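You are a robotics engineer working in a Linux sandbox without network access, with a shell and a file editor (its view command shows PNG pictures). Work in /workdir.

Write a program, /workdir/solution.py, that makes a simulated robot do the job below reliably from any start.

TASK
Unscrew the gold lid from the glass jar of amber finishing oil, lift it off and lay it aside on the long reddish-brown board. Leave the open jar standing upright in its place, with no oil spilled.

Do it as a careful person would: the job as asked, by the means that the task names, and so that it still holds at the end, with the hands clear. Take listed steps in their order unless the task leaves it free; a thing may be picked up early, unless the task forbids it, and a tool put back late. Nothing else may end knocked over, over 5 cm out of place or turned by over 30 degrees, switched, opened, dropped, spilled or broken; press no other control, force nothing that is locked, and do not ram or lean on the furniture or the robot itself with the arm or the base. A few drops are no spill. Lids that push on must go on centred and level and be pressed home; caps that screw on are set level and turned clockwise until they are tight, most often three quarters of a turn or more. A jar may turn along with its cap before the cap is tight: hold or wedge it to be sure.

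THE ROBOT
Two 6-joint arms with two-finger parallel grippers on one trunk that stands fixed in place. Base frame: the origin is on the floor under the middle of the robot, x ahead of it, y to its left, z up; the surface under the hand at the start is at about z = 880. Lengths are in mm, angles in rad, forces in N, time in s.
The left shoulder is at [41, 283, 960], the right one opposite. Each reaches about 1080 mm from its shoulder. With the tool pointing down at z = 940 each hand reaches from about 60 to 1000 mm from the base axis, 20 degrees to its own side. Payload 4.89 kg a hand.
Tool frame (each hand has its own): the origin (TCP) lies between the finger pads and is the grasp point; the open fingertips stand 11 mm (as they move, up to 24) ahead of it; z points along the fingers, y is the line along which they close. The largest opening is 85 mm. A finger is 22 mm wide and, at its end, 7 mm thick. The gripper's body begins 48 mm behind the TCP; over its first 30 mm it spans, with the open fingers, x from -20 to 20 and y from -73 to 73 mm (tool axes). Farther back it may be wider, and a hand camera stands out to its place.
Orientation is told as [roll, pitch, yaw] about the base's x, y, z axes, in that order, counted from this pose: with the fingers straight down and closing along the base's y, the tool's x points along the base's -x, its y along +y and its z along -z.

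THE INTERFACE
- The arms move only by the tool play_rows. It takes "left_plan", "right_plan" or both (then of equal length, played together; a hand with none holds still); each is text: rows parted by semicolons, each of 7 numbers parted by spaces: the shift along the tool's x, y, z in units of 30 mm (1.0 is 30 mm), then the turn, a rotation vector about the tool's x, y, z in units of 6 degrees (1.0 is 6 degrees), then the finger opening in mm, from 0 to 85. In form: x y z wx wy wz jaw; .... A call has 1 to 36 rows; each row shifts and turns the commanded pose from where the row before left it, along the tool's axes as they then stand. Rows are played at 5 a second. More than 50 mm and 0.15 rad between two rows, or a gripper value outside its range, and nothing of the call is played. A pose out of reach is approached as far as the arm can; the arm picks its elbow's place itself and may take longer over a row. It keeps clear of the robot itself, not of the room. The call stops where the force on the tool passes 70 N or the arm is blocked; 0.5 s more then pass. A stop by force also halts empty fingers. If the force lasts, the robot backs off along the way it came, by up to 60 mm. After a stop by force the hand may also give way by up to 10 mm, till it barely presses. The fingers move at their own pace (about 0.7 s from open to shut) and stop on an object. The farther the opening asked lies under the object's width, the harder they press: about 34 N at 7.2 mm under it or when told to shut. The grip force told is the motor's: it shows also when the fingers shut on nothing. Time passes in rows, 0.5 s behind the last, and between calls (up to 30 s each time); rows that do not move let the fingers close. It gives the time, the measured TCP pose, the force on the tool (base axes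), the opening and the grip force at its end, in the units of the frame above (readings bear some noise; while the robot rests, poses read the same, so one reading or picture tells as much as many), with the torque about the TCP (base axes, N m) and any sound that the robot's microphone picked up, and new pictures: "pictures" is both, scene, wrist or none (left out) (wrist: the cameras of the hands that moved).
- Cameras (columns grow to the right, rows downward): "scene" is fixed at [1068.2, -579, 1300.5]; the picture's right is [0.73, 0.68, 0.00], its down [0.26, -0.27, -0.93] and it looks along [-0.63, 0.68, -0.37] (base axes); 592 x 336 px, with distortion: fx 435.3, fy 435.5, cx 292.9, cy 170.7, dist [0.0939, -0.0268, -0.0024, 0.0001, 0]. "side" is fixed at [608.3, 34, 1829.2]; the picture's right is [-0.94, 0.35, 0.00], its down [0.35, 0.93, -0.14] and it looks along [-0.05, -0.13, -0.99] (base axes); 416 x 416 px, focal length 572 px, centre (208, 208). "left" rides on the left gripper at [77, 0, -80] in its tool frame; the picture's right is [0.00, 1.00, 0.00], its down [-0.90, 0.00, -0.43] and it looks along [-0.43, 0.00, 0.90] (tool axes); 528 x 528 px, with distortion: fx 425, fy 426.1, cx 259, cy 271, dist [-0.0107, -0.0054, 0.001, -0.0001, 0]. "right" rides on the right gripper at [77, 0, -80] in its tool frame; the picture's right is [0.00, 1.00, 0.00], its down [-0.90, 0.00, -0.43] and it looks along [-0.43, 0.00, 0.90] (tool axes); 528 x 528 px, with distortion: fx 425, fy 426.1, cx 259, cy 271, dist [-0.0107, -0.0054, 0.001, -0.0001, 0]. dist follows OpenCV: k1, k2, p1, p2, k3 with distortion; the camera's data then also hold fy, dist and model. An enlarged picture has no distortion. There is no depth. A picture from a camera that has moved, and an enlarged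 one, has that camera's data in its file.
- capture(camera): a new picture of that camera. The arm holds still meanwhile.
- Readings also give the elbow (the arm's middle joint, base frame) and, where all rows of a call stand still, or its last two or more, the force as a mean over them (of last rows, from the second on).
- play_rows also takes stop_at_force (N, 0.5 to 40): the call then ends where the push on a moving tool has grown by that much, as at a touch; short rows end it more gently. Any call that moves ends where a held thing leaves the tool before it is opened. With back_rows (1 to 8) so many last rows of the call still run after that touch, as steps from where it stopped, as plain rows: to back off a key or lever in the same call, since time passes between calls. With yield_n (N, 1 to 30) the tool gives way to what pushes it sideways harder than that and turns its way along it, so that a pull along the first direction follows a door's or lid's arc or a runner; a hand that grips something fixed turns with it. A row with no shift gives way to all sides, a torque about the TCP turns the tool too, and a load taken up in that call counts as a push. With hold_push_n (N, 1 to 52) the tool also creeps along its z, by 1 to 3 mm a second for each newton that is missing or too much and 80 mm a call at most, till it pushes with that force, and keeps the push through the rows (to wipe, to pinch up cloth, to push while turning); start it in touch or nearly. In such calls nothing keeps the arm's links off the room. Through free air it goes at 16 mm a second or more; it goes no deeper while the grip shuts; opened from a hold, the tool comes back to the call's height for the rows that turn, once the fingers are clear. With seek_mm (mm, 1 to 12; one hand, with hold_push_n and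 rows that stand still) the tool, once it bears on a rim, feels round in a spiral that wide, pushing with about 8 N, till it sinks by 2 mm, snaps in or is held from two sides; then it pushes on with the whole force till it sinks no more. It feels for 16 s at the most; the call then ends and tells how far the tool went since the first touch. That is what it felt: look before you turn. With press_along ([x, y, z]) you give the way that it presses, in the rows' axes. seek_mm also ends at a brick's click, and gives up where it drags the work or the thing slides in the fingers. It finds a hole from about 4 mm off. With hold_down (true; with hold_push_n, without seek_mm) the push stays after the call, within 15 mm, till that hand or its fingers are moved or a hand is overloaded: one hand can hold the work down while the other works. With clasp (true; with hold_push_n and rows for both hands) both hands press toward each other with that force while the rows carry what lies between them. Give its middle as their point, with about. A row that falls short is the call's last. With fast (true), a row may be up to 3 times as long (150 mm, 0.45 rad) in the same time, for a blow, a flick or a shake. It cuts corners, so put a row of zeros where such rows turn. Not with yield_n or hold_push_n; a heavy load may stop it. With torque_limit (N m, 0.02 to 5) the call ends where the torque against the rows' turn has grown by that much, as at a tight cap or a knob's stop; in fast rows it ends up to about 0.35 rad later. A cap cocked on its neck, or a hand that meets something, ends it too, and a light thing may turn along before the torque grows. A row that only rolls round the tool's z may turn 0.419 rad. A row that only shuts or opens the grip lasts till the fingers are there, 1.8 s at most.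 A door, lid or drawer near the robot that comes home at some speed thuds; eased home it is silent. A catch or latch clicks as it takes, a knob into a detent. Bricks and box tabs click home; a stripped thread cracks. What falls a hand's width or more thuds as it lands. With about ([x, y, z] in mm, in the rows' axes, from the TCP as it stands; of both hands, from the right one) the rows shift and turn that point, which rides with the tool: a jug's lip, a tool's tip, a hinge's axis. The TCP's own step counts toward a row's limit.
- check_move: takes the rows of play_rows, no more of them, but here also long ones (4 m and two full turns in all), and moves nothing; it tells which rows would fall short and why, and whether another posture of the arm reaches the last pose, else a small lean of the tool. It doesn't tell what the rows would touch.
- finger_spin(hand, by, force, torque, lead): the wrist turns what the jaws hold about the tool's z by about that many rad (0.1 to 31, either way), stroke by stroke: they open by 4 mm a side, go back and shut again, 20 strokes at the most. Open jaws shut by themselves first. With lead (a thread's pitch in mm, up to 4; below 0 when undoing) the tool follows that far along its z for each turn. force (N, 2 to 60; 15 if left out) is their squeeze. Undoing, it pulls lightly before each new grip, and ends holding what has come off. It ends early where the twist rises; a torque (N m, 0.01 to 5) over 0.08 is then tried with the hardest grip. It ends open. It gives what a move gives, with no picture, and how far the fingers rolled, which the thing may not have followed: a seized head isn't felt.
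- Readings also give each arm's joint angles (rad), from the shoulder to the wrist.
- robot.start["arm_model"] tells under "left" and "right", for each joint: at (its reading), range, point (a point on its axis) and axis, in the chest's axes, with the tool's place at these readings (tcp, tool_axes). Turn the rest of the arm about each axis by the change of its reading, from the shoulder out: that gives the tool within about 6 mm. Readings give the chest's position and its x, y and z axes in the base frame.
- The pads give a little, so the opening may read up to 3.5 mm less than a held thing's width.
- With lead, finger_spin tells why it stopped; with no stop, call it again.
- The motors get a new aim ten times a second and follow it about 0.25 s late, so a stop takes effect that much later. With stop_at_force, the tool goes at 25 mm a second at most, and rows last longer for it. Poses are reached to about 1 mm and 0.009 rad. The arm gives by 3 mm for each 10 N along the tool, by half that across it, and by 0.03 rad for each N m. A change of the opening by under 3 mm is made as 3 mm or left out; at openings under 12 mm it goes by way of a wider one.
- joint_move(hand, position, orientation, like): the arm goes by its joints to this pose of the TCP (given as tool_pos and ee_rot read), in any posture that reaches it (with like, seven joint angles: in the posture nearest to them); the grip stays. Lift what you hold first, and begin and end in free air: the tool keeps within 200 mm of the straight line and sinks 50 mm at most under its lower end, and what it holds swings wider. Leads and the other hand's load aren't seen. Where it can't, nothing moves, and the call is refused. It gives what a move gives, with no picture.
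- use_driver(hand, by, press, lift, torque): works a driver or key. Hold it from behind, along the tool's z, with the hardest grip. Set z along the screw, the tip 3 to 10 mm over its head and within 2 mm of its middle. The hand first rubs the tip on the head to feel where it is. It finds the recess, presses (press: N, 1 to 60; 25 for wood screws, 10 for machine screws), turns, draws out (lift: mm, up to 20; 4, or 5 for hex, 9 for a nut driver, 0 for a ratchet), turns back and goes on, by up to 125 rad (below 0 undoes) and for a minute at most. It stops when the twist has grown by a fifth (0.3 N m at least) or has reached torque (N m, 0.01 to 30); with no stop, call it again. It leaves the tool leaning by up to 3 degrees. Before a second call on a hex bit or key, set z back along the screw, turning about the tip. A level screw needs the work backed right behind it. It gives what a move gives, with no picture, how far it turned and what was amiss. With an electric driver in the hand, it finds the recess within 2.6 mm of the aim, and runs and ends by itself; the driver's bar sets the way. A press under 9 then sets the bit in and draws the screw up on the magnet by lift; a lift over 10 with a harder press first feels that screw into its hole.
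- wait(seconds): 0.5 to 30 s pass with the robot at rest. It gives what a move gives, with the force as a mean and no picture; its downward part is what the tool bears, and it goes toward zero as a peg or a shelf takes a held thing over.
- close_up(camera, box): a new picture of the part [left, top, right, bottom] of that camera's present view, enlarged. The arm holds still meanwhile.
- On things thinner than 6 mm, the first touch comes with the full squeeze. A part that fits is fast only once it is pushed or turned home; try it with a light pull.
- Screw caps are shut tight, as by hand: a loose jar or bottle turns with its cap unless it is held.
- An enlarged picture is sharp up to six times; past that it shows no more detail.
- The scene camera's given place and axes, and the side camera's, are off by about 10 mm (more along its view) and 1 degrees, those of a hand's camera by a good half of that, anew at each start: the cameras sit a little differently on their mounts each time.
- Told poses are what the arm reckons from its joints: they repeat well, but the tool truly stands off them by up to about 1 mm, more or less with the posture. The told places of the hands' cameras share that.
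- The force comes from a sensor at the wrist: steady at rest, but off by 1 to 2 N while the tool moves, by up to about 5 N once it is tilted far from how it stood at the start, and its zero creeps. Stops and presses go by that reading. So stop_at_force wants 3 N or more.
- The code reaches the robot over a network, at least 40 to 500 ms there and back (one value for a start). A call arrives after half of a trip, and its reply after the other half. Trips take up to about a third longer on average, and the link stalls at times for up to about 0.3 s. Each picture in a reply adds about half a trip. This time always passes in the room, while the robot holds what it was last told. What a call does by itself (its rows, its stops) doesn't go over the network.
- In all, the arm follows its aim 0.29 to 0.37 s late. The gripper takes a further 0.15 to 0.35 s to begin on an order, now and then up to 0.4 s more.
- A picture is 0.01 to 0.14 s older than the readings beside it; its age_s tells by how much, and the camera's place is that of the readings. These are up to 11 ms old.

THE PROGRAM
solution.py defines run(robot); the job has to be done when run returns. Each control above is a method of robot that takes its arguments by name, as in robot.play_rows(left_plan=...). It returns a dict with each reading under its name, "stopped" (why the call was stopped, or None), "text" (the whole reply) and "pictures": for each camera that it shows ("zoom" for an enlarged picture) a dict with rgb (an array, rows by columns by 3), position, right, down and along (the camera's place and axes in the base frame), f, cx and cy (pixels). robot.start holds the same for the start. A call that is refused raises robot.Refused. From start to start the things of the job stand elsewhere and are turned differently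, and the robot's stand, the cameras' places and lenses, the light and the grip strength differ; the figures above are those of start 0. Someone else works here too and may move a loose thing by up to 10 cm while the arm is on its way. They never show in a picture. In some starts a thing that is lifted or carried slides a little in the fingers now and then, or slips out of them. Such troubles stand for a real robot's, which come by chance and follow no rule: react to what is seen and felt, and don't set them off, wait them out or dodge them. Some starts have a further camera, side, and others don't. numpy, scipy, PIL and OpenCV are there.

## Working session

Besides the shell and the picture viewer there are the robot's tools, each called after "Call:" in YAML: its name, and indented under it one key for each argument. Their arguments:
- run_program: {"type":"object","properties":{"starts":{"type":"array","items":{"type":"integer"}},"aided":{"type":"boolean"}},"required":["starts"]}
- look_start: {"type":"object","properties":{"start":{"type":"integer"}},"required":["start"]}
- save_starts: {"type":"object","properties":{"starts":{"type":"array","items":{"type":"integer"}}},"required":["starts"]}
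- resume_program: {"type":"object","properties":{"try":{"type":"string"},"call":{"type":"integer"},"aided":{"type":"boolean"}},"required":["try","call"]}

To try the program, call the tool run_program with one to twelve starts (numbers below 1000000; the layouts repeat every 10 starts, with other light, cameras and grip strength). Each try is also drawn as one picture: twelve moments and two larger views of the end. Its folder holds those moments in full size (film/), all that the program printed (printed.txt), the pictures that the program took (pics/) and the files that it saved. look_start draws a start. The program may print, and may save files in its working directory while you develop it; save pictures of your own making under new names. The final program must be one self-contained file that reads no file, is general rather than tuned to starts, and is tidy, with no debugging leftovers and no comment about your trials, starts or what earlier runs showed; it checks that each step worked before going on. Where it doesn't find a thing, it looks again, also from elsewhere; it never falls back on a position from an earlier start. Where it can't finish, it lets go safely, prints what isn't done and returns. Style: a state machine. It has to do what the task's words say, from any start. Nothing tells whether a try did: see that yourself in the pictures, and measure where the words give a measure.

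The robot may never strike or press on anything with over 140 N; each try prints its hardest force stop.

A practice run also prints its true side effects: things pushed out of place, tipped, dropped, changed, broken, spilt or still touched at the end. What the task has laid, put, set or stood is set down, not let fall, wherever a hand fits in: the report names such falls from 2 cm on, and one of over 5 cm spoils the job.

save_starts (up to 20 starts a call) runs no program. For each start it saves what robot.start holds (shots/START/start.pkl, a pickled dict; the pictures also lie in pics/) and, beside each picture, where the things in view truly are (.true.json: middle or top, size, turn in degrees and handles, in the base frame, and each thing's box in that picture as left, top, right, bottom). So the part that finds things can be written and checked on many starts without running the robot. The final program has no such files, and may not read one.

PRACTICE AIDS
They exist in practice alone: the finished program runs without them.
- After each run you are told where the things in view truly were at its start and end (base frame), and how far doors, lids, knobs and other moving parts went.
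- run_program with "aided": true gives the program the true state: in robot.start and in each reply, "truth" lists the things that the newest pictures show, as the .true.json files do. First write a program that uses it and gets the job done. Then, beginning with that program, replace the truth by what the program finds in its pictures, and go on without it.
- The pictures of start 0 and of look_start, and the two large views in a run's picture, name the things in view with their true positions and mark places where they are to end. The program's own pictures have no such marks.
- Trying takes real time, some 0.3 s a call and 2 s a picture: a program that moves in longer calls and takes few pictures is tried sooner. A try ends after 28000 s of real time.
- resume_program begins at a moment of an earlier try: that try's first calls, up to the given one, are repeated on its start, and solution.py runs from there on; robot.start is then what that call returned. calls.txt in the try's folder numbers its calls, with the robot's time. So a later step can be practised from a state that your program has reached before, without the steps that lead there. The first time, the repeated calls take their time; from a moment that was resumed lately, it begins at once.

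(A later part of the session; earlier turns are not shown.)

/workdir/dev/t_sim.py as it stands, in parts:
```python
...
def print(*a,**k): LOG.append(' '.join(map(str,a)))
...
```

Call:
run_program:
  starts: [1042,2153,3264,4375,5486,6597,7608,8719,9820,10931,12045,13157]

```text
start 1042: the program ran to its end; ended at 118 s after 66 calls; force stops 0; side effects: none; picture: runs/018_start1042/film.png
truly, at the start (base frame, mm): finishing oil jar middle [525.0, -42.0, 935.0], turned -167.0 degrees; cherry board middle [653.0, -79.0, 889.0], turned 43.0 degrees; oil jar lid middle [525.0, -42.0, 986.0], turned -167.0 degrees; waxing block middle [580.0, 240.0, 892.0], turned 45.0 degrees; oil dish middle [449.0, 81.0, 895.0], turned 45.0 degrees; oiling block middle [764.0, -339.0, 893.0], turned 135.0 degrees; rough-faced maple board middle [781.0, -180.0, 891.0], turned 45.0 degrees; top finishing chest drawer middle [697.0, -180.0, 748.0], slid to 0.0 (shut 0.0, open 373.0)
truly, at the end (base frame, mm): finishing oil jar middle [525.0, -42.0, 935.0], turned -166.0 degrees; cherry board middle [653.0, -79.0, 889.0], turned 43.0 degrees; oil jar lid middle [698.0, -36.0, 906.0], turned -32.0 degrees; oil dish middle [449.0, 81.0, 895.0], turned 45.0 degrees; rough-faced maple board middle [781.0, -180.0, 891.0], turned 45.0 degrees; waxing block middle [580.0, 240.0, 892.0], turned 45.0 degrees; beeswax block middle [961.0, -142.0, 893.0], turned 135.0 degrees; top finishing chest drawer middle [697.0, -180.0, 748.0], slid to 0.0 (shut 0.0, open 373.0); oiling block middle [764.0, -339.0, 893.0], turned 135.0 degrees; cotton rag middle [965.0, -350.0, 883.0], its own corners [[786.0, -354.0, 881.0], [958.0, -523.0, 882.0], [1141.0,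 -346.0, 881.0], [969.0, -171.0, 880.0]], 96% lying open
truly, parts that move: top finishing chest drawer slides from 0 (shut) to 373 (open) mm: 0 at the start, 0 to 0 on the way, 0 at the end
[   0.0 s] survey
  jar near [527. -39.], board near [659. -76.]
[   4.5 s] take_places
  the left hand holds, the right hand turns
[  10.4 s] measure_jar
  jar at [524.8 -42.3]
[  20.9 s] hold_jar
[  33.7 s] unscrew
  the lid is free after 280 degrees
[  89.8 s] lift_lid
[  92.0 s] release_jar
[  98.6 s] carry_lid
[ 103.5 s] set_down
[ 114.9 s] check_lid
  the lid lies on the board, 1 mm from its middle line
Done: the lid lies on the board and the open jar stands in its place.

start 2153: the program ran to its end; ended at 123 s after 66 calls; force stops 0; side effects: none; picture: runs/018_start2153/film.png
truly, at the start (base frame, mm): finishing oil jar middle [635.0, 49.0, 935.0], turned 108.0 degrees; cherry board middle [632.0, -235.0, 889.0], turned -129.0 degrees; waxing block middle [580.0, 170.0, 892.0], turned 45.0 degrees; oil jar lid middle [635.0, 49.0, 986.0], turned 108.0 degrees; oil dish middle [449.0, 11.0, 895.0], turned 45.0 degrees; rough-faced maple board middle [781.0, -251.0, 891.0], turned 45.0 degrees; oiling block middle [764.0, -410.0, 893.0], turned 135.0 degrees
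truly, at the end (base frame, mm): finishing oil jar middle [635.0, 50.0, 935.0], turned 108.0 degrees; cherry board middle [632.0, -235.0, 889.0], turned -129.0 degrees; oil jar lid middle [640.0, -226.0, 906.0], turned -114.0 degrees; waxing block middle [580.0, 170.0, 892.0], turned 45.0 degrees; oil dish middle [449.0, 11.0, 895.0], turned 45.0 degrees; rough-faced maple board middle [781.0, -251.0, 891.0], turned 45.0 degrees; oiling block middle [764.0, -410.0, 893.0], turned 135.0 degrees; top finishing chest drawer middle [697.0, -251.0, 748.0], slid to 0.0 (shut 0.0, open 373.0); beeswax block middle [961.0, -212.0, 893.0], turned 135.0 degrees; cotton rag middle [965.0, -421.0, 883.0], its own corners [[786.0, -424.0, 881.0], [958.0, -594.0, 882.0], [1141.0, -417.0, 881.0], [969.0, -242.0, 880.0]], 96% lying open
truly, parts that move: top finishing chest drawer slides from 0 (shut) to 373 (open) mm: 0 at the start, 0 to 0 on the way, 0 at the end
[   0.0 s] survey
  jar near [632.  43.], board near [ 641. -223.]
[   5.1 s] take_places
  the left hand holds, the right hand turns
[  11.0 s] measure_jar
  jar at [636.   48.9]
[  22.0 s] hold_jar
[  35.6 s] unscrew
  the lid is free after 280 degrees
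[  93.9 s] lift_lid
[  96.3 s] release_jar
[ 103.0 s] carry_lid
[ 107.9 s] set_down
[ 119.5 s] check_lid
  the lid lies on the board, 0 mm from its middle line
Done: the lid lies on the board and the open jar stands in its place.

start 3264: the program ran to its end; ended at 125 s after 68 calls; force stops 0; side effects: none; picture: runs/018_start3264/film.png
truly, at the start (base frame, mm): finishing oil jar middle [526.0, -86.0, 935.0], turned -46.0 degrees; cherry board middle [739.0, -138.0, 889.0], turned 45.0 degrees; oil jar lid middle [526.0, -86.0, 986.0], turned -46.0 degrees; oil dish middle [484.0, 46.0, 895.0], turned 45.0 degrees; oiling block middle [799.0, -375.0, 893.0], turned 135.0 degrees; waxing block middle [615.0, 205.0, 892.0], turned 45.0 degrees; rough-faced maple board middle [817.0, -216.0, 891.0], turned 45.0 degrees
truly, at the end (base frame, mm): finishing oil jar middle [526.0, -86.0, 935.0], turned -45.0 degrees; cherry board middle [739.0, -138.0, 889.0], turned 45.0 degrees; oil jar lid middle [736.0, -141.0, 906.0], turned 96.0 degrees; oil dish middle [484.0, 46.0, 895.0], turned 45.0 degrees; rough-faced maple board middle [817.0, -216.0, 891.0], turned 45.0 degrees; oiling block middle [799.0, -375.0, 893.0], turned 135.0 degrees; top finishing chest drawer middle [732.0, -215.0, 748.0], slid to 0.0 (shut 0.0, open 373.0); beeswax block middle [997.0, -177.0, 893.0], turned 135.0 degrees; waxing block middle [615.0, 205.0, 892.0], turned 45.0 degrees; cotton rag middle [1001.0, -385.0, 883.0], its own corners [[821.0, -389.0, 881.0], [993.0, -559.0, 882.0], [1177.0, -381.0, 881.0], [1004.0, -207.0, 880.0]], 96% lying open
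truly, parts that move: top finishing chest drawer slides from 0 (shut) to 373 (open) mm: 0 at the start, 0 to 0 on the way, 0 at the end
[   0.0 s] survey
  jar near [524. -90.], board near [ 738. -143.]
[   4.4 s] take_places
  the left hand holds, the right hand turns
[  10.6 s] measure_jar
  jar at [525.6 -86. ]
[  21.6 s] hold_jar
[  35.4 s] unscrew
  the lid is free after 280 degrees
[  96.0 s] lift_lid
[  98.3 s] release_jar
[ 105.2 s] carry_lid
[ 109.9 s] set_down
[ 121.5 s] check_lid
  the lid lies on the board, 0 mm from its middle line
Done: the lid lies on the board and the open jar stands in its place.

start 4375: the program ran to its end; ended at 116 s after 70 calls; force stops 0; side effects: none; picture: runs/018_start4375/film.png
truly, at the start (base frame, mm): finishing oil jar middle [710.0, 225.0, 935.0], turned 80.0 degrees; cherry board middle [739.0, -67.0, 889.0], turned 45.0 degrees; oil dish middle [484.0, 117.0, 895.0], turned 45.0 degrees; waxing block middle [615.0, 276.0, 892.0], turned 45.0 degrees; oil jar lid middle [710.0, 225.0, 986.0], turned 80.0 degrees
truly, at the end (base frame, mm): finishing oil jar middle [709.0, 227.0, 935.0], turned 82.0 degrees; cherry board middle [739.0, -67.0, 889.0], turned 45.0 degrees; oil jar lid middle [738.0, -67.0, 906.0], turned -33.0 degrees; oil dish middle [484.0, 117.0, 895.0], turned 45.0 degrees; rough-faced maple board middle [817.0, -145.0, 891.0], turned 45.0 degrees; waxing block middle [615.0, 276.0, 892.0], turned 45.0 degrees; oiling block middle [799.0, -304.0, 893.0], turned 135.0 degrees; top finishing chest drawer middle [732.0, -145.0, 748.0], slid to 0.0 (shut 0.0, open 373.0); beeswax block middle [997.0, -106.0, 893.0], turned 135.0 degrees; cotton rag middle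 [1001.0, -315.0, 883.0], its own corners [[821.0, -318.0, 881.0], [993.0, -488.0, 882.0], [1177.0, -311.0, 881.0], [1004.0, -136.0, 880.0]], 96% lying open
truly, parts that move: top finishing chest drawer slides from 0 (shut) to 373 (open) mm: 0 at the start, 0 to 0 on the way, 0 at the end
[   0.0 s] survey
  jar near [707. 227.], board near [739. -64.]
[   4.0 s] take_places
  the right hand holds, the left hand turns
[   9.2 s] measure_jar
  jar at [710.  227.7]
[  19.8 s] hold_jar
[  32.1 s] unscrew
  the lid is free after 280 degrees
[  86.7 s] lift_lid
[  89.0 s] release_jar
[  95.4 s] carry_lid
[ 100.1 s] set_down
[ 112.4 s] check_lid
  the lid lies on the board, 1 mm from its middle line
Done: the lid lies on the board and the open jar stands in its place.

start 5486: the program ran to its end; ended at 121 s after 66 calls; force stops 0; side effects: none; picture: runs/018_start5486/film.png
truly, at the start (base frame, mm): finishing oil jar middle [450.0, -78.0, 935.0], turned -10.0 degrees; cherry board middle [706.0, -16.0, 889.0], turned -128.0 degrees; oil jar lid middle [450.0, -78.0, 986.0], turned -10.0 degrees; oil dish middle [449.0, 81.0, 895.0], turned 45.0 degrees; waxing block middle [580.0, 240.0, 892.0], turned 45.0 degrees; oiling block middle [764.0, -339.0, 893.0], turned 135.0 degrees; rough-faced maple board middle [781.0, -180.0, 891.0], turned 45.0 degrees
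truly, at the end (base frame, mm): finishing oil jar middle [450.0, -79.0, 935.0], turned -10.0 degrees; cherry board middle [706.0, -16.0, 889.0], turned -128.0 degrees; oil jar lid middle [700.0, -24.0, 906.0], turned 148.0 degrees; oil dish middle [449.0, 81.0, 895.0], turned 45.0 degrees; rough-faced maple board middle [781.0, -180.0, 891.0], turned 45.0 degrees; beeswax block middle [961.0, -141.0, 893.0], turned 135.0 degrees; waxing block middle [580.0, 240.0, 892.0], turned 45.0 degrees; oiling block middle [764.0, -339.0, 893.0], turned 135.0 degrees; cotton rag middle [965.0, -350.0, 883.0], its own corners [[786.0, -354.0, 881.0], [958.0, -523.0, 882.0], [1142.0, -346.0, 881.0], [969.0, -171.0, 880.0]], 96% lying open
truly, parts that move: top finishing chest drawer slides from 0 (shut) to 373 (open) mm: 0 at the start, 0 to 0 on the way, 0 at the end
[   0.0 s] survey
  jar near [452. -79.], board near [702. -24.]
[   4.2 s] take_places
  the left hand holds, the right hand turns
[  10.1 s] measure_jar
  jar at [450.3 -79.3]
[  20.9 s] hold_jar
[  34.1 s] unscrew
  the lid is free after 280 degrees
[  92.7 s] lift_lid
[  94.9 s] release_jar
[ 101.8 s] carry_lid
[ 106.3 s] set_down
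[ 117.7 s] check_lid
  the lid lies on the board, 1 mm from its middle line
Done: the lid lies on the board and the open jar stands in its place.

start 6597: the program ran to its end; ended at 124 s after 67 calls; force stops 0; side effects: none; picture: runs/018_start6597/film.png
truly, at the start (base frame, mm): finishing oil jar middle [415.0, -38.0, 935.0], turned -51.0 degrees; cherry board middle [683.0, -78.0, 889.0], turned -154.0 degrees; waxing block middle [580.0, 240.0, 892.0], turned 45.0 degrees; oil dish middle [449.0, 81.0, 895.0], turned 45.0 degrees; oil jar lid middle [415.0, -38.0, 986.0], turned -51.0 degrees; oiling block middle [764.0, -339.0, 893.0], turned 135.0 degrees; rough-faced maple board middle [781.0, -180.0, 891.0], turned 45.0 degrees
truly, at the end (base frame, mm): finishing oil jar middle [414.0, -38.0, 935.0], turned -52.0 degrees; cherry board middle [683.0, -78.0, 889.0], turned -154.0 degrees; oil jar lid middle [675.0, -81.0, 906.0], turned 71.0 degrees; rough-faced maple board middle [781.0, -180.0, 891.0], turned 45.0 degrees; oil dish middle [449.0, 81.0, 895.0], turned 45.0 degrees; top finishing chest drawer middle [697.0, -180.0, 748.0], slid to 0.0 (shut 0.0, open 373.0); oiling block middle [764.0, -339.0, 893.0], turned 135.0 degrees; beeswax block middle [961.0, -142.0, 893.0], turned 135.0 degrees; waxing block middle [580.0, 240.0, 892.0], turned 45.0 degrees; cotton rag middle [965.0, -350.0, 883.0], its own corners [[786.0, -354.0, 881.0], [958.0, -523.0, 882.0], [1141.0, -346.0, 881.0], [969.0, -171.0, 880.0]], 96% lying open
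truly, parts that move: top finishing chest drawer slides from 0 (shut) to 373 (open) mm: 0 at the start, 0 to 0 on the way, 0 at the end
[   0.0 s] survey
  jar near [416. -30.], board near [677. -82.]
[   4.7 s] take_places
  the left hand holds, the right hand turns
[  10.8 s] measure_jar
  jar at [413.7 -36.9]
[  21.4 s] hold_jar
[  35.4 s] unscrew
  the lid is free after 280 degrees
[  94.5 s] lift_lid
[  96.8 s] release_jar
[ 103.6 s] carry_lid
[ 108.9 s] set_down
[ 120.6 s] check_lid
  the lid lies on the board, 1 mm from its middle line
Done: the lid lies on the board and the open jar stands in its place.

start 7608: the program ran to its end; ended at 120 s after 66 calls; force stops 0; side effects: none; picture: runs/018_start7608/film.png
truly, at the start (base frame, mm): finishing oil jar middle [591.0, -88.0, 935.0], turned -6.0 degrees; cherry board middle [709.0, -158.0, 889.0], turned 40.0 degrees; oil jar lid middle [591.0, -88.0, 986.0], turned -6.0 degrees; oil dish middle [484.0, 46.0, 895.0], turned 45.0 degrees; waxing block middle [615.0, 205.0, 892.0], turned 45.0 degrees; oiling block middle [799.0, -375.0, 893.0], turned 135.0 degrees; rough-faced maple board middle [817.0, -216.0, 891.0], turned 45.0 degrees
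truly, at the end (base frame, mm): finishing oil jar middle [590.0, -88.0, 935.0], turned -7.0 degrees; cherry board middle [709.0, -158.0, 889.0], turned 40.0 degrees; oil jar lid middle [750.0, -125.0, 906.0], turned 142.0 degrees; oil dish middle [484.0, 46.0, 895.0], turned 45.0 degrees; rough-faced maple board middle [817.0, -216.0, 891.0], turned 45.0 degrees; beeswax block middle [997.0, -177.0, 893.0], turned 135.0 degrees; oiling block middle [799.0, -375.0, 893.0], turned 135.0 degrees; waxing block middle [615.0, 205.0, 892.0], turned 45.0 degrees; cotton rag middle [1000.0, -386.0, 883.0], its own corners [[821.0, -389.0, 881.0], [993.0, -559.0, 882.0], [1177.0, -381.0, 881.0], [1004.0, -207.0, 880.0]], 96% lying open
truly, parts that move: top finishing chest drawer slides from 0 (shut) to 373 (open) mm: 0 at the start, 0 to 0 on the way, 0 at the end
[   0.0 s] survey
  jar near [582. -89.], board near [ 707. -164.]
[   4.0 s] take_places
  the left hand holds, the right hand turns
[  10.1 s] measure_jar
  jar at [592.  -89.3]
[  21.0 s] hold_jar
[  34.7 s] unscrew
  the lid is free after 280 degrees
[  91.3 s] lift_lid
[  93.5 s] release_jar
[ 100.2 s] carry_lid
[ 105.1 s] set_down
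[ 116.4 s] check_lid
  the lid lies on the board, 1 mm from its middle line
Done: the lid lies on the board and the open jar stands in its place.

start 8719: the program ran to its end; ended at 119 s after 67 calls; force stops 0; side effects: none; picture: runs/018_start8719/film.png
truly, at the start (base frame, mm): finishing oil jar middle [610.0, 27.0, 935.0], turned 101.0 degrees; cherry board middle [687.0, -105.0, 889.0], turned 60.0 degrees; waxing block middle [580.0, 170.0, 892.0], turned 45.0 degrees; oil jar lid middle [610.0, 27.0, 986.0], turned 101.0 degrees; oil dish middle [449.0, 11.0, 895.0], turned 45.0 degrees; rough-faced maple board middle [781.0, -251.0, 891.0], turned 45.0 degrees; oiling block middle [764.0, -410.0, 893.0], turned 135.0 degrees
truly, at the end (base frame, mm): finishing oil jar middle [610.0, 28.0, 935.0], turned 102.0 degrees; cherry board middle [687.0, -105.0, 889.0], turned 60.0 degrees; oil jar lid middle [672.0, -132.0, 906.0], turned -106.0 degrees; oil dish middle [449.0, 11.0, 895.0], turned 45.0 degrees; waxing block middle [580.0, 170.0, 892.0], turned 45.0 degrees; rough-faced maple board middle [781.0, -251.0, 891.0], turned 45.0 degrees; top finishing chest drawer middle [697.0, -251.0, 748.0], slid to 0.0 (shut 0.0, open 373.0); oiling block middle [764.0, -410.0, 893.0], turned 135.0 degrees; beeswax block middle [961.0, -212.0, 893.0], turned 135.0 degrees; cotton rag middle [965.0, -421.0, 883.0], its own corners [[786.0, -424.0, 881.0], [958.0, -594.0, 882.0], [1141.0, -417.0, 881.0], [969.0, -242.0, 880.0]], 96% lying open
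truly, parts that move: top finishing chest drawer slides from 0 (shut) to 373 (open) mm: 0 at the start, 0 to 0 on the way, 0 at the end
[   0.0 s] survey
  jar near [604.  26.], board near [ 689. -112.]
[   3.9 s] take_places
  the left hand holds, the right hand turns
[   9.5 s] measure_jar
  jar at [610.9  27.8]
[  20.5 s] hold_jar
[  33.5 s] unscrew
  the lid is free after 280 degrees
[  91.4 s] lift_lid
[  93.6 s] release_jar
[ 100.0 s] carry_lid
[ 104.6 s] set_down
[ 115.8 s] check_lid
  the lid lies on the board, 0 mm from its middle line
Done: the lid lies on the board and the open jar stands in its place.

start 9820: the program ran to its end; ended at 128 s after 65 calls; force stops 0; side effects: none; picture: runs/018_start9820/film.png
truly, at the start (base frame, mm): finishing oil jar middle [703.0, 0.0, 935.0], turned 61.0 degrees; cherry board middle [704.0, -173.0, 889.0], turned 45.0 degrees; waxing block middle [580.0, 170.0, 892.0], turned 45.0 degrees; oil jar lid middle [703.0, 0.0, 986.0], turned 61.0 degrees; oil dish middle [449.0, 11.0, 895.0], turned 45.0 degrees; rough-faced maple board middle [781.0, -251.0, 891.0], turned 45.0 degrees; oiling block middle [764.0, -410.0, 893.0], turned 135.0 degrees
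truly, at the end (base frame, mm): finishing oil jar middle [702.0, -1.0, 935.0], turned 61.0 degrees; cherry board middle [704.0, -173.0, 889.0], turned 45.0 degrees; oil jar lid middle [702.0, -176.0, 906.0], turned -161.0 degrees; waxing block middle [580.0, 170.0, 892.0], turned 45.0 degrees; rough-faced maple board middle [781.0, -251.0, 891.0], turned 45.0 degrees; oil dish middle [449.0, 11.0, 895.0], turned 45.0 degrees; oiling block middle [764.0, -410.0, 893.0], turned 135.0 degrees; beeswax block middle [961.0, -212.0, 893.0], turned 135.0 degrees; top finishing chest drawer middle [697.0, -251.0, 748.0], slid to 0.0 (shut 0.0, open 373.0); cotton rag middle [965.0, -421.0, 883.0], its own corners [[786.0, -424.0, 881.0], [958.0, -594.0, 882.0], [1141.0, -417.0, 881.0], [969.0, -242.0, 880.0]], 96% lying open
truly, parts that move: top finishing chest drawer slides from 0 (shut) to 373 (open) mm: 0 at the start, 0 to 0 on the way, 0 at the end; second finishing chest drawer slides from 0 (shut) to 373 (open) mm: 0 at the start, 0 to 0 on the way, 0 at the end
[   0.0 s] survey
  jar near [695.  -1.], board near [ 708. -181.]
[   4.5 s] take_places
  the left hand holds, the right hand turns
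[  10.9 s] measure_jar
  jar at [ 7.033e+02 -5.000e-01]
[  23.0 s] hold_jar
[  37.5 s] unscrew
  the lid is free after 280 degrees
[  96.9 s] lift_lid
[  99.5 s] release_jar
[ 106.7 s] carry_lid
[ 111.7 s] set_down
[ 124.1 s] check_lid
  the lid lies on the board, 1 mm from its middle line
Done: the lid lies on the board and the open jar stands in its place.

start 10931: the program ran to its end; ended at 121 s after 69 calls; force stops 0; side effects: none; picture: runs/018_start10931/film.png
truly, at the start (base frame, mm): finishing oil jar middle [576.0, -79.0, 935.0], turned -137.0 degrees; cherry board middle [704.0, -103.0, 889.0], turned 45.0 degrees; oil jar lid middle [576.0, -79.0, 986.0], turned -137.0 degrees; oil dish middle [449.0, 81.0, 895.0], turned 45.0 degrees; waxing block middle [580.0, 240.0, 892.0], turned 45.0 degrees; oiling block middle [764.0, -339.0, 893.0], turned 135.0 degrees; rough-faced maple board middle [781.0, -180.0, 891.0], turned 45.0 degrees
truly, at the end (base frame, mm): finishing oil jar middle [576.0, -80.0, 935.0], turned -137.0 degrees; cherry board middle [704.0, -103.0, 889.0], turned 45.0 degrees; oil jar lid middle [742.0, -63.0, 906.0], turned -1.0 degrees; oil dish middle [449.0, 81.0, 895.0], turned 45.0 degrees; rough-faced maple board middle [781.0, -180.0, 891.0], turned 45.0 degrees; beeswax block middle [961.0, -142.0, 893.0], turned 135.0 degrees; waxing block middle [580.0, 240.0, 892.0], turned 45.0 degrees; oiling block middle [764.0, -339.0, 893.0], turned 135.0 degrees; top finishing chest drawer middle [697.0, -180.0, 748.0], slid to 0.0 (shut 0.0, open 373.0); cotton rag middle [965.0, -350.0, 883.0], its own corners [[786.0, -354.0, 881.0], [958.0, -523.0, 882.0], [1141.0, -346.0, 881.0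], [969.0, -171.0, 880.0]], 96% lying open
truly, parts that move: top finishing chest drawer slides from 0 (shut) to 373 (open) mm: 0 at the start, 0 to 0 on the way, 0 at the end
[   0.0 s] survey
  jar near [576. -74.], board near [ 711. -112.]
[   3.5 s] take_places
  the left hand holds, the right hand turns
[   9.1 s] measure_jar
  jar at [574.8 -78.1]
[  19.6 s] hold_jar
[  31.4 s] unscrew
  the lid is free after 280 degrees
[  92.5 s] lift_lid
[  94.9 s] release_jar
[ 101.5 s] carry_lid
[ 106.3 s] set_down
[ 117.5 s] check_lid
  the lid lies on the board, 1 mm from its middle line
Done: the lid lies on the board and the open jar stands in its place.

start 12045: the program ran to its end; ended at 118 s after 67 calls; force stops 0; side effects: none; picture: runs/018_start12045/film.png
truly, at the start (base frame, mm): finishing oil jar middle [710.0, 225.0, 935.0], turned 80.0 degrees; cherry board middle [739.0, -67.0, 889.0], turned 45.0 degrees; oil jar lid middle [710.0, 225.0, 986.0], turned 80.0 degrees; oil dish middle [484.0, 117.0, 895.0], turned 45.0 degrees; waxing block middle [615.0, 276.0, 892.0], turned 45.0 degrees; rough-faced maple board middle [817.0, -145.0, 891.0], turned 45.0 degrees
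truly, at the end (base frame, mm): finishing oil jar middle [710.0, 225.0, 935.0], turned 81.0 degrees; cherry board middle [739.0, -67.0, 889.0], turned 45.0 degrees; oil jar lid middle [743.0, -64.0, 906.0], turned -33.0 degrees; oil dish middle [484.0, 117.0, 895.0], turned 45.0 degrees; rough-faced maple board middle [817.0, -145.0, 891.0], turned 45.0 degrees; waxing block middle [615.0, 276.0, 892.0], turned 45.0 degrees; oiling block middle [799.0, -304.0, 893.0], turned 135.0 degrees; top finishing chest drawer middle [732.0, -145.0, 748.0], slid to 0.0 (shut 0.0, open 373.0); beeswax block middle [997.0, -106.0, 893.0], turned 135.0 degrees; cotton rag middle [1001.0, -315.0, 883.0], its own corners [[821.0, -318.0, 881.0], [993.0, -488.0, 882.0], [1177.0, -311.0, 881.0], [1004.0, -136.0, 880.0]], 96% lying open
truly, parts that move: top finishing chest drawer slides from 0 (shut) to 373 (open) mm: 0 at the start, 0 to 0 on the way, 0 at the end
[   0.0 s] survey
  jar near [716. 222.], board near [745. -72.]
[   4.8 s] take_places
  the right hand holds, the left hand turns
[  10.1 s] measure_jar
  jar at [709.3 224.9]
[  21.0 s] hold_jar
[  33.2 s] unscrew
  the lid is free after 280 degrees
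[  90.0 s] lift_lid
[  92.1 s] release_jar
[  98.7 s] carry_lid
[ 103.6 s] set_down
[ 114.4 s] check_lid
  the lid lies on the board, 0 mm from its middle line
Done: the lid lies on the board and the open jar stands in its place.

start 13157: the program ran to its end; ended at 139 s after 65 calls; force stops 0; side effects: none; picture: runs/018_start13157/film.png
truly, at the start (base frame, mm): finishing oil jar middle [415.0, -38.0, 935.0], turned -51.0 degrees; cherry board middle [683.0, -78.0, 889.0], turned -154.0 degrees; oil jar lid middle [415.0, -38.0, 986.0], turned -51.0 degrees; oil dish middle [449.0, 81.0, 895.0], turned 45.0 degrees; waxing block middle [580.0, 240.0, 892.0], turned 45.0 degrees; oiling block middle [764.0, -339.0, 893.0], turned 135.0 degrees; rough-faced maple board middle [781.0, -180.0, 891.0], turned 45.0 degrees
truly, at the end (base frame, mm): finishing oil jar middle [415.0, -37.0, 935.0], turned -51.0 degrees; cherry board middle [683.0, -78.0, 889.0], turned -154.0 degrees; oil jar lid middle [678.0, -81.0, 906.0], turned 71.0 degrees; rough-faced maple board middle [781.0, -180.0, 891.0], turned 45.0 degrees; oil dish middle [449.0, 81.0, 895.0], turned 45.0 degrees; top finishing chest drawer middle [697.0, -180.0, 748.0], slid to 0.0 (shut 0.0, open 373.0); oiling block middle [764.0, -339.0, 893.0], turned 135.0 degrees; beeswax block middle [961.0, -142.0, 893.0], turned 135.0 degrees; waxing block middle [580.0, 240.0, 892.0], turned 45.0 degrees; cotton rag middle [965.0, -350.0, 883.0], its own corners [[786.0, -354.0, 881.0], [958.0, -523.0, 882.0], [1141.0, -346.0, 881.0], [969.0, -171.0, 880.0]], 96% lying open
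truly, parts that move: top finishing chest drawer slides from 0 (shut) to 373 (open) mm: 0 at the start, 0 to 0 on the way, 0 at the end
[   0.0 s] survey
  jar near [412. -44.], board near [679. -82.]
[   4.4 s] take_places
  the left hand holds, the right hand turns
[  11.4 s] measure_jar
  jar at [416.3 -38.4]
[  23.7 s] hold_jar
[  41.2 s] unscrew
  the lid is free after 280 degrees
[ 105.1 s] lift_lid
[ 107.6 s] release_jar
[ 115.5 s] carry_lid
[ 121.1 s] set_down
[ 134.4 s] check_lid
  the lid lies on the board, 1 mm from its middle line
Done: the lid lies on the board and the open jar stands in its place.
```

```bash
cd /workdir && md5sum solution.py runs/01[78]_start*/solution.py | awk '{print $1}' | sort | uniq -c && python3 - <<'EOF'
import cv2, glob, numpy as np
ims=[]
for f in sorted(glob.glob('runs/01[78]_start*/film.png')):
    im=cv2.imread(f)[600:1000]
    t=np.hstack([im[:, :640], im[:, 760:1160]])
    t=cv2.resize(t,None,fx=0.55,fy=0.55,interpolation=cv2.INTER_AREA)
    cv2.putText(t,f.split('/')[1][4:],(4,24),0,.55,(0,0,255),2)
    ims.append(t)
while len(ims)%3: ims.append(ims[0]*0)
cv2.imwrite('dev/final_ends.png',np.vstack([np.hstack(ims[i:i+3]) for i in range(0,len(ims),3)]))
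print(len(ims))
EOF
```

```text
     23 3a94bf6a2c4df415cfc3bfd5844213f5
24
```

View /workdir/dev/final_ends.png

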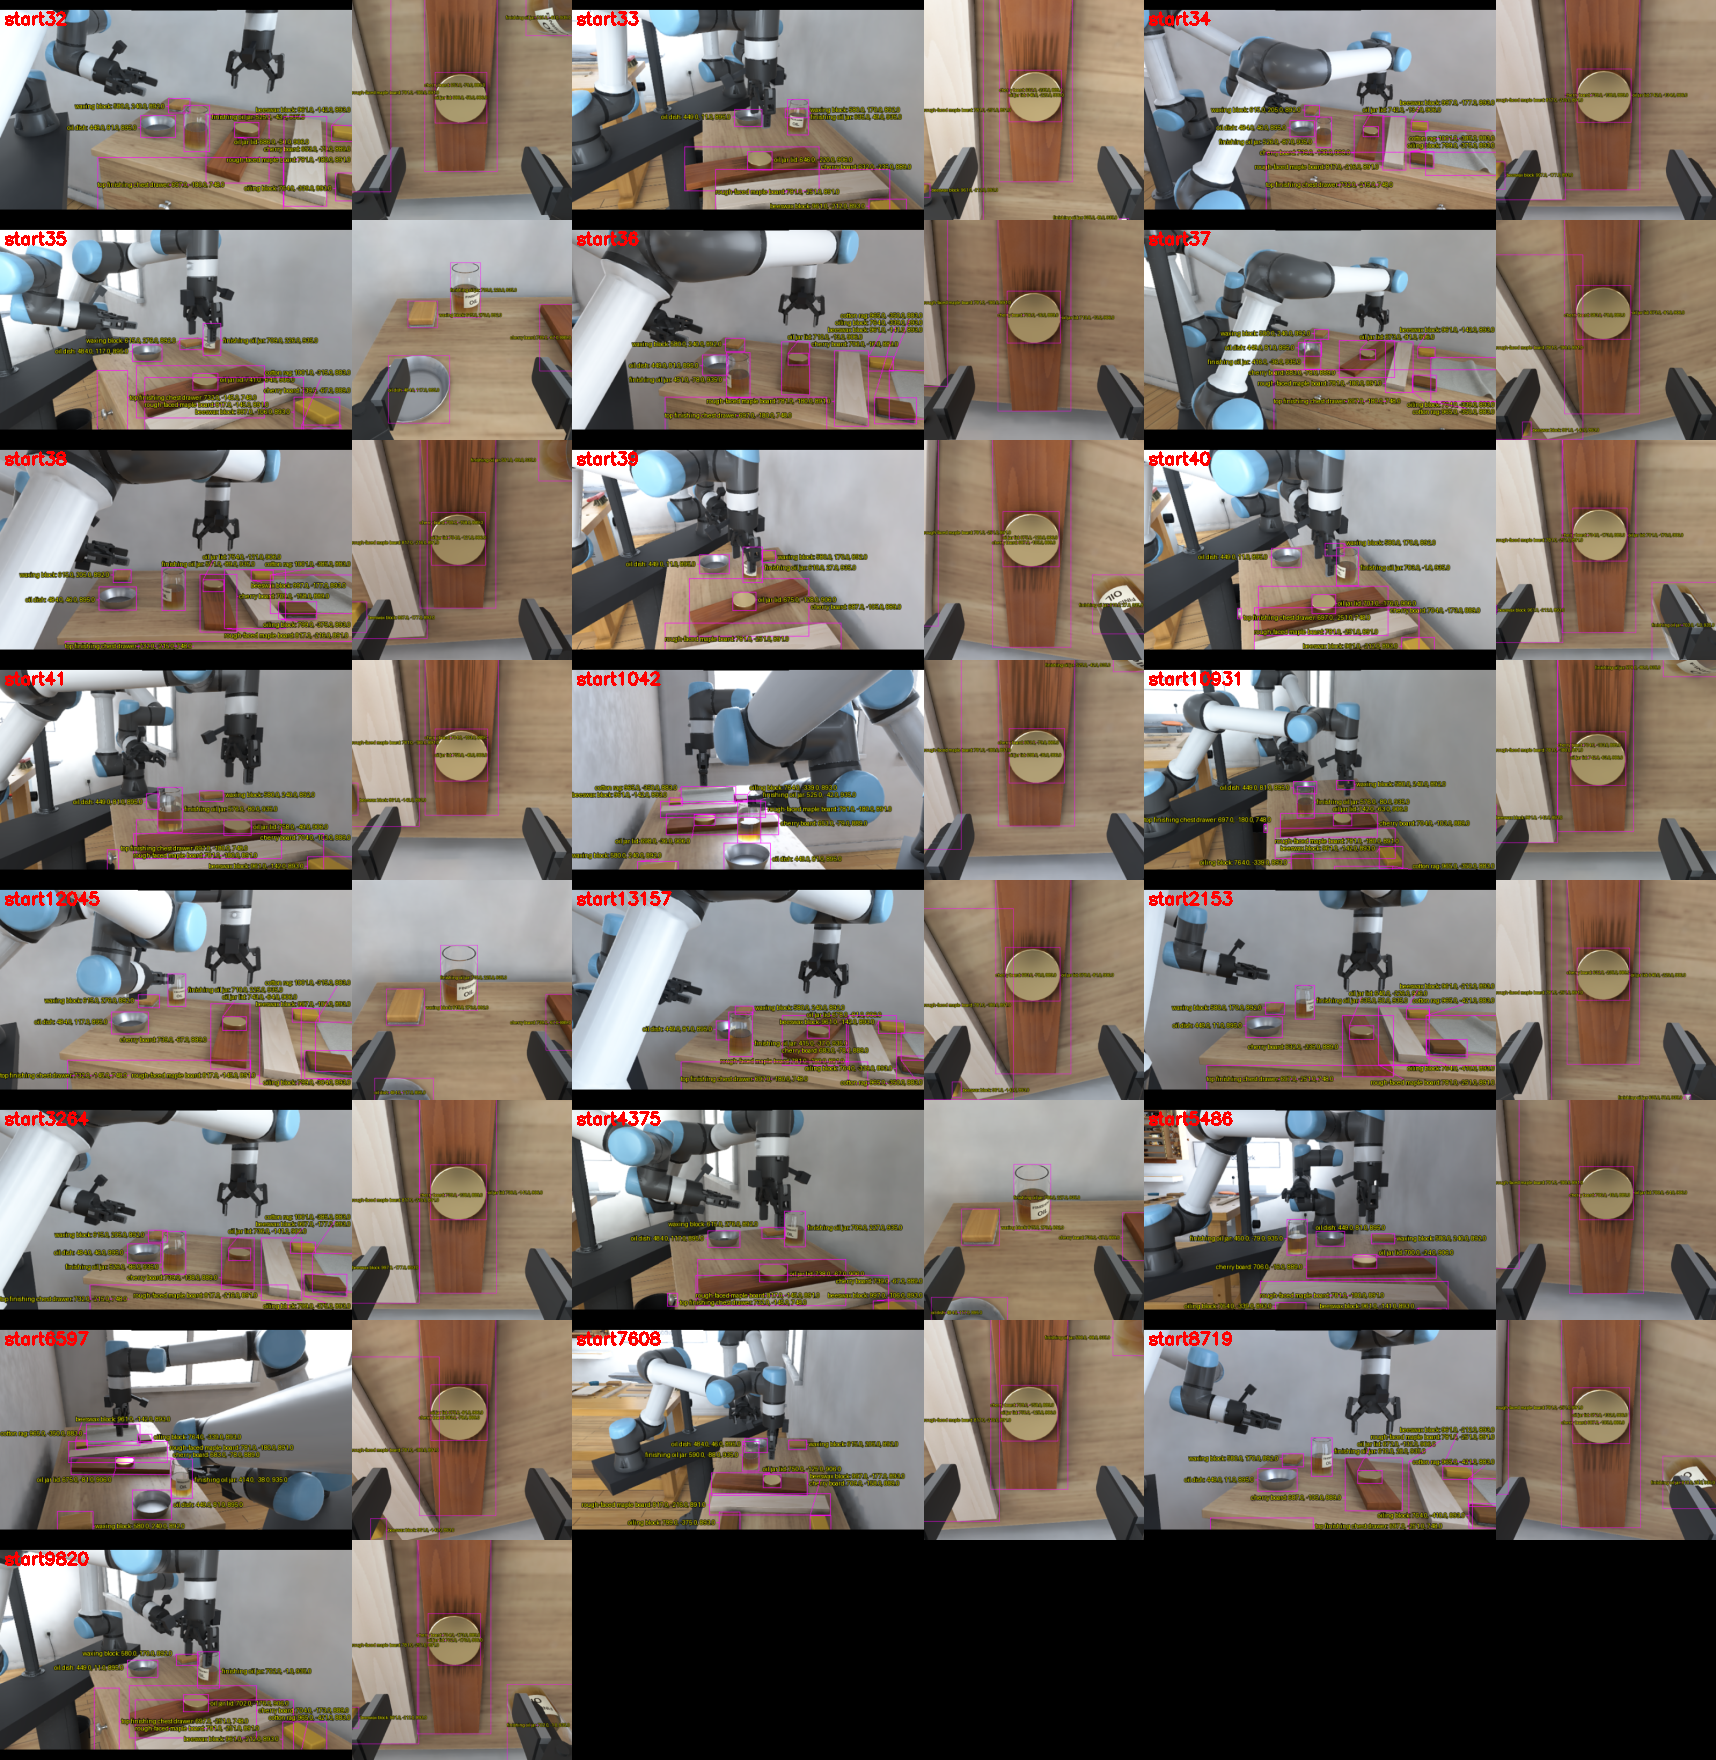

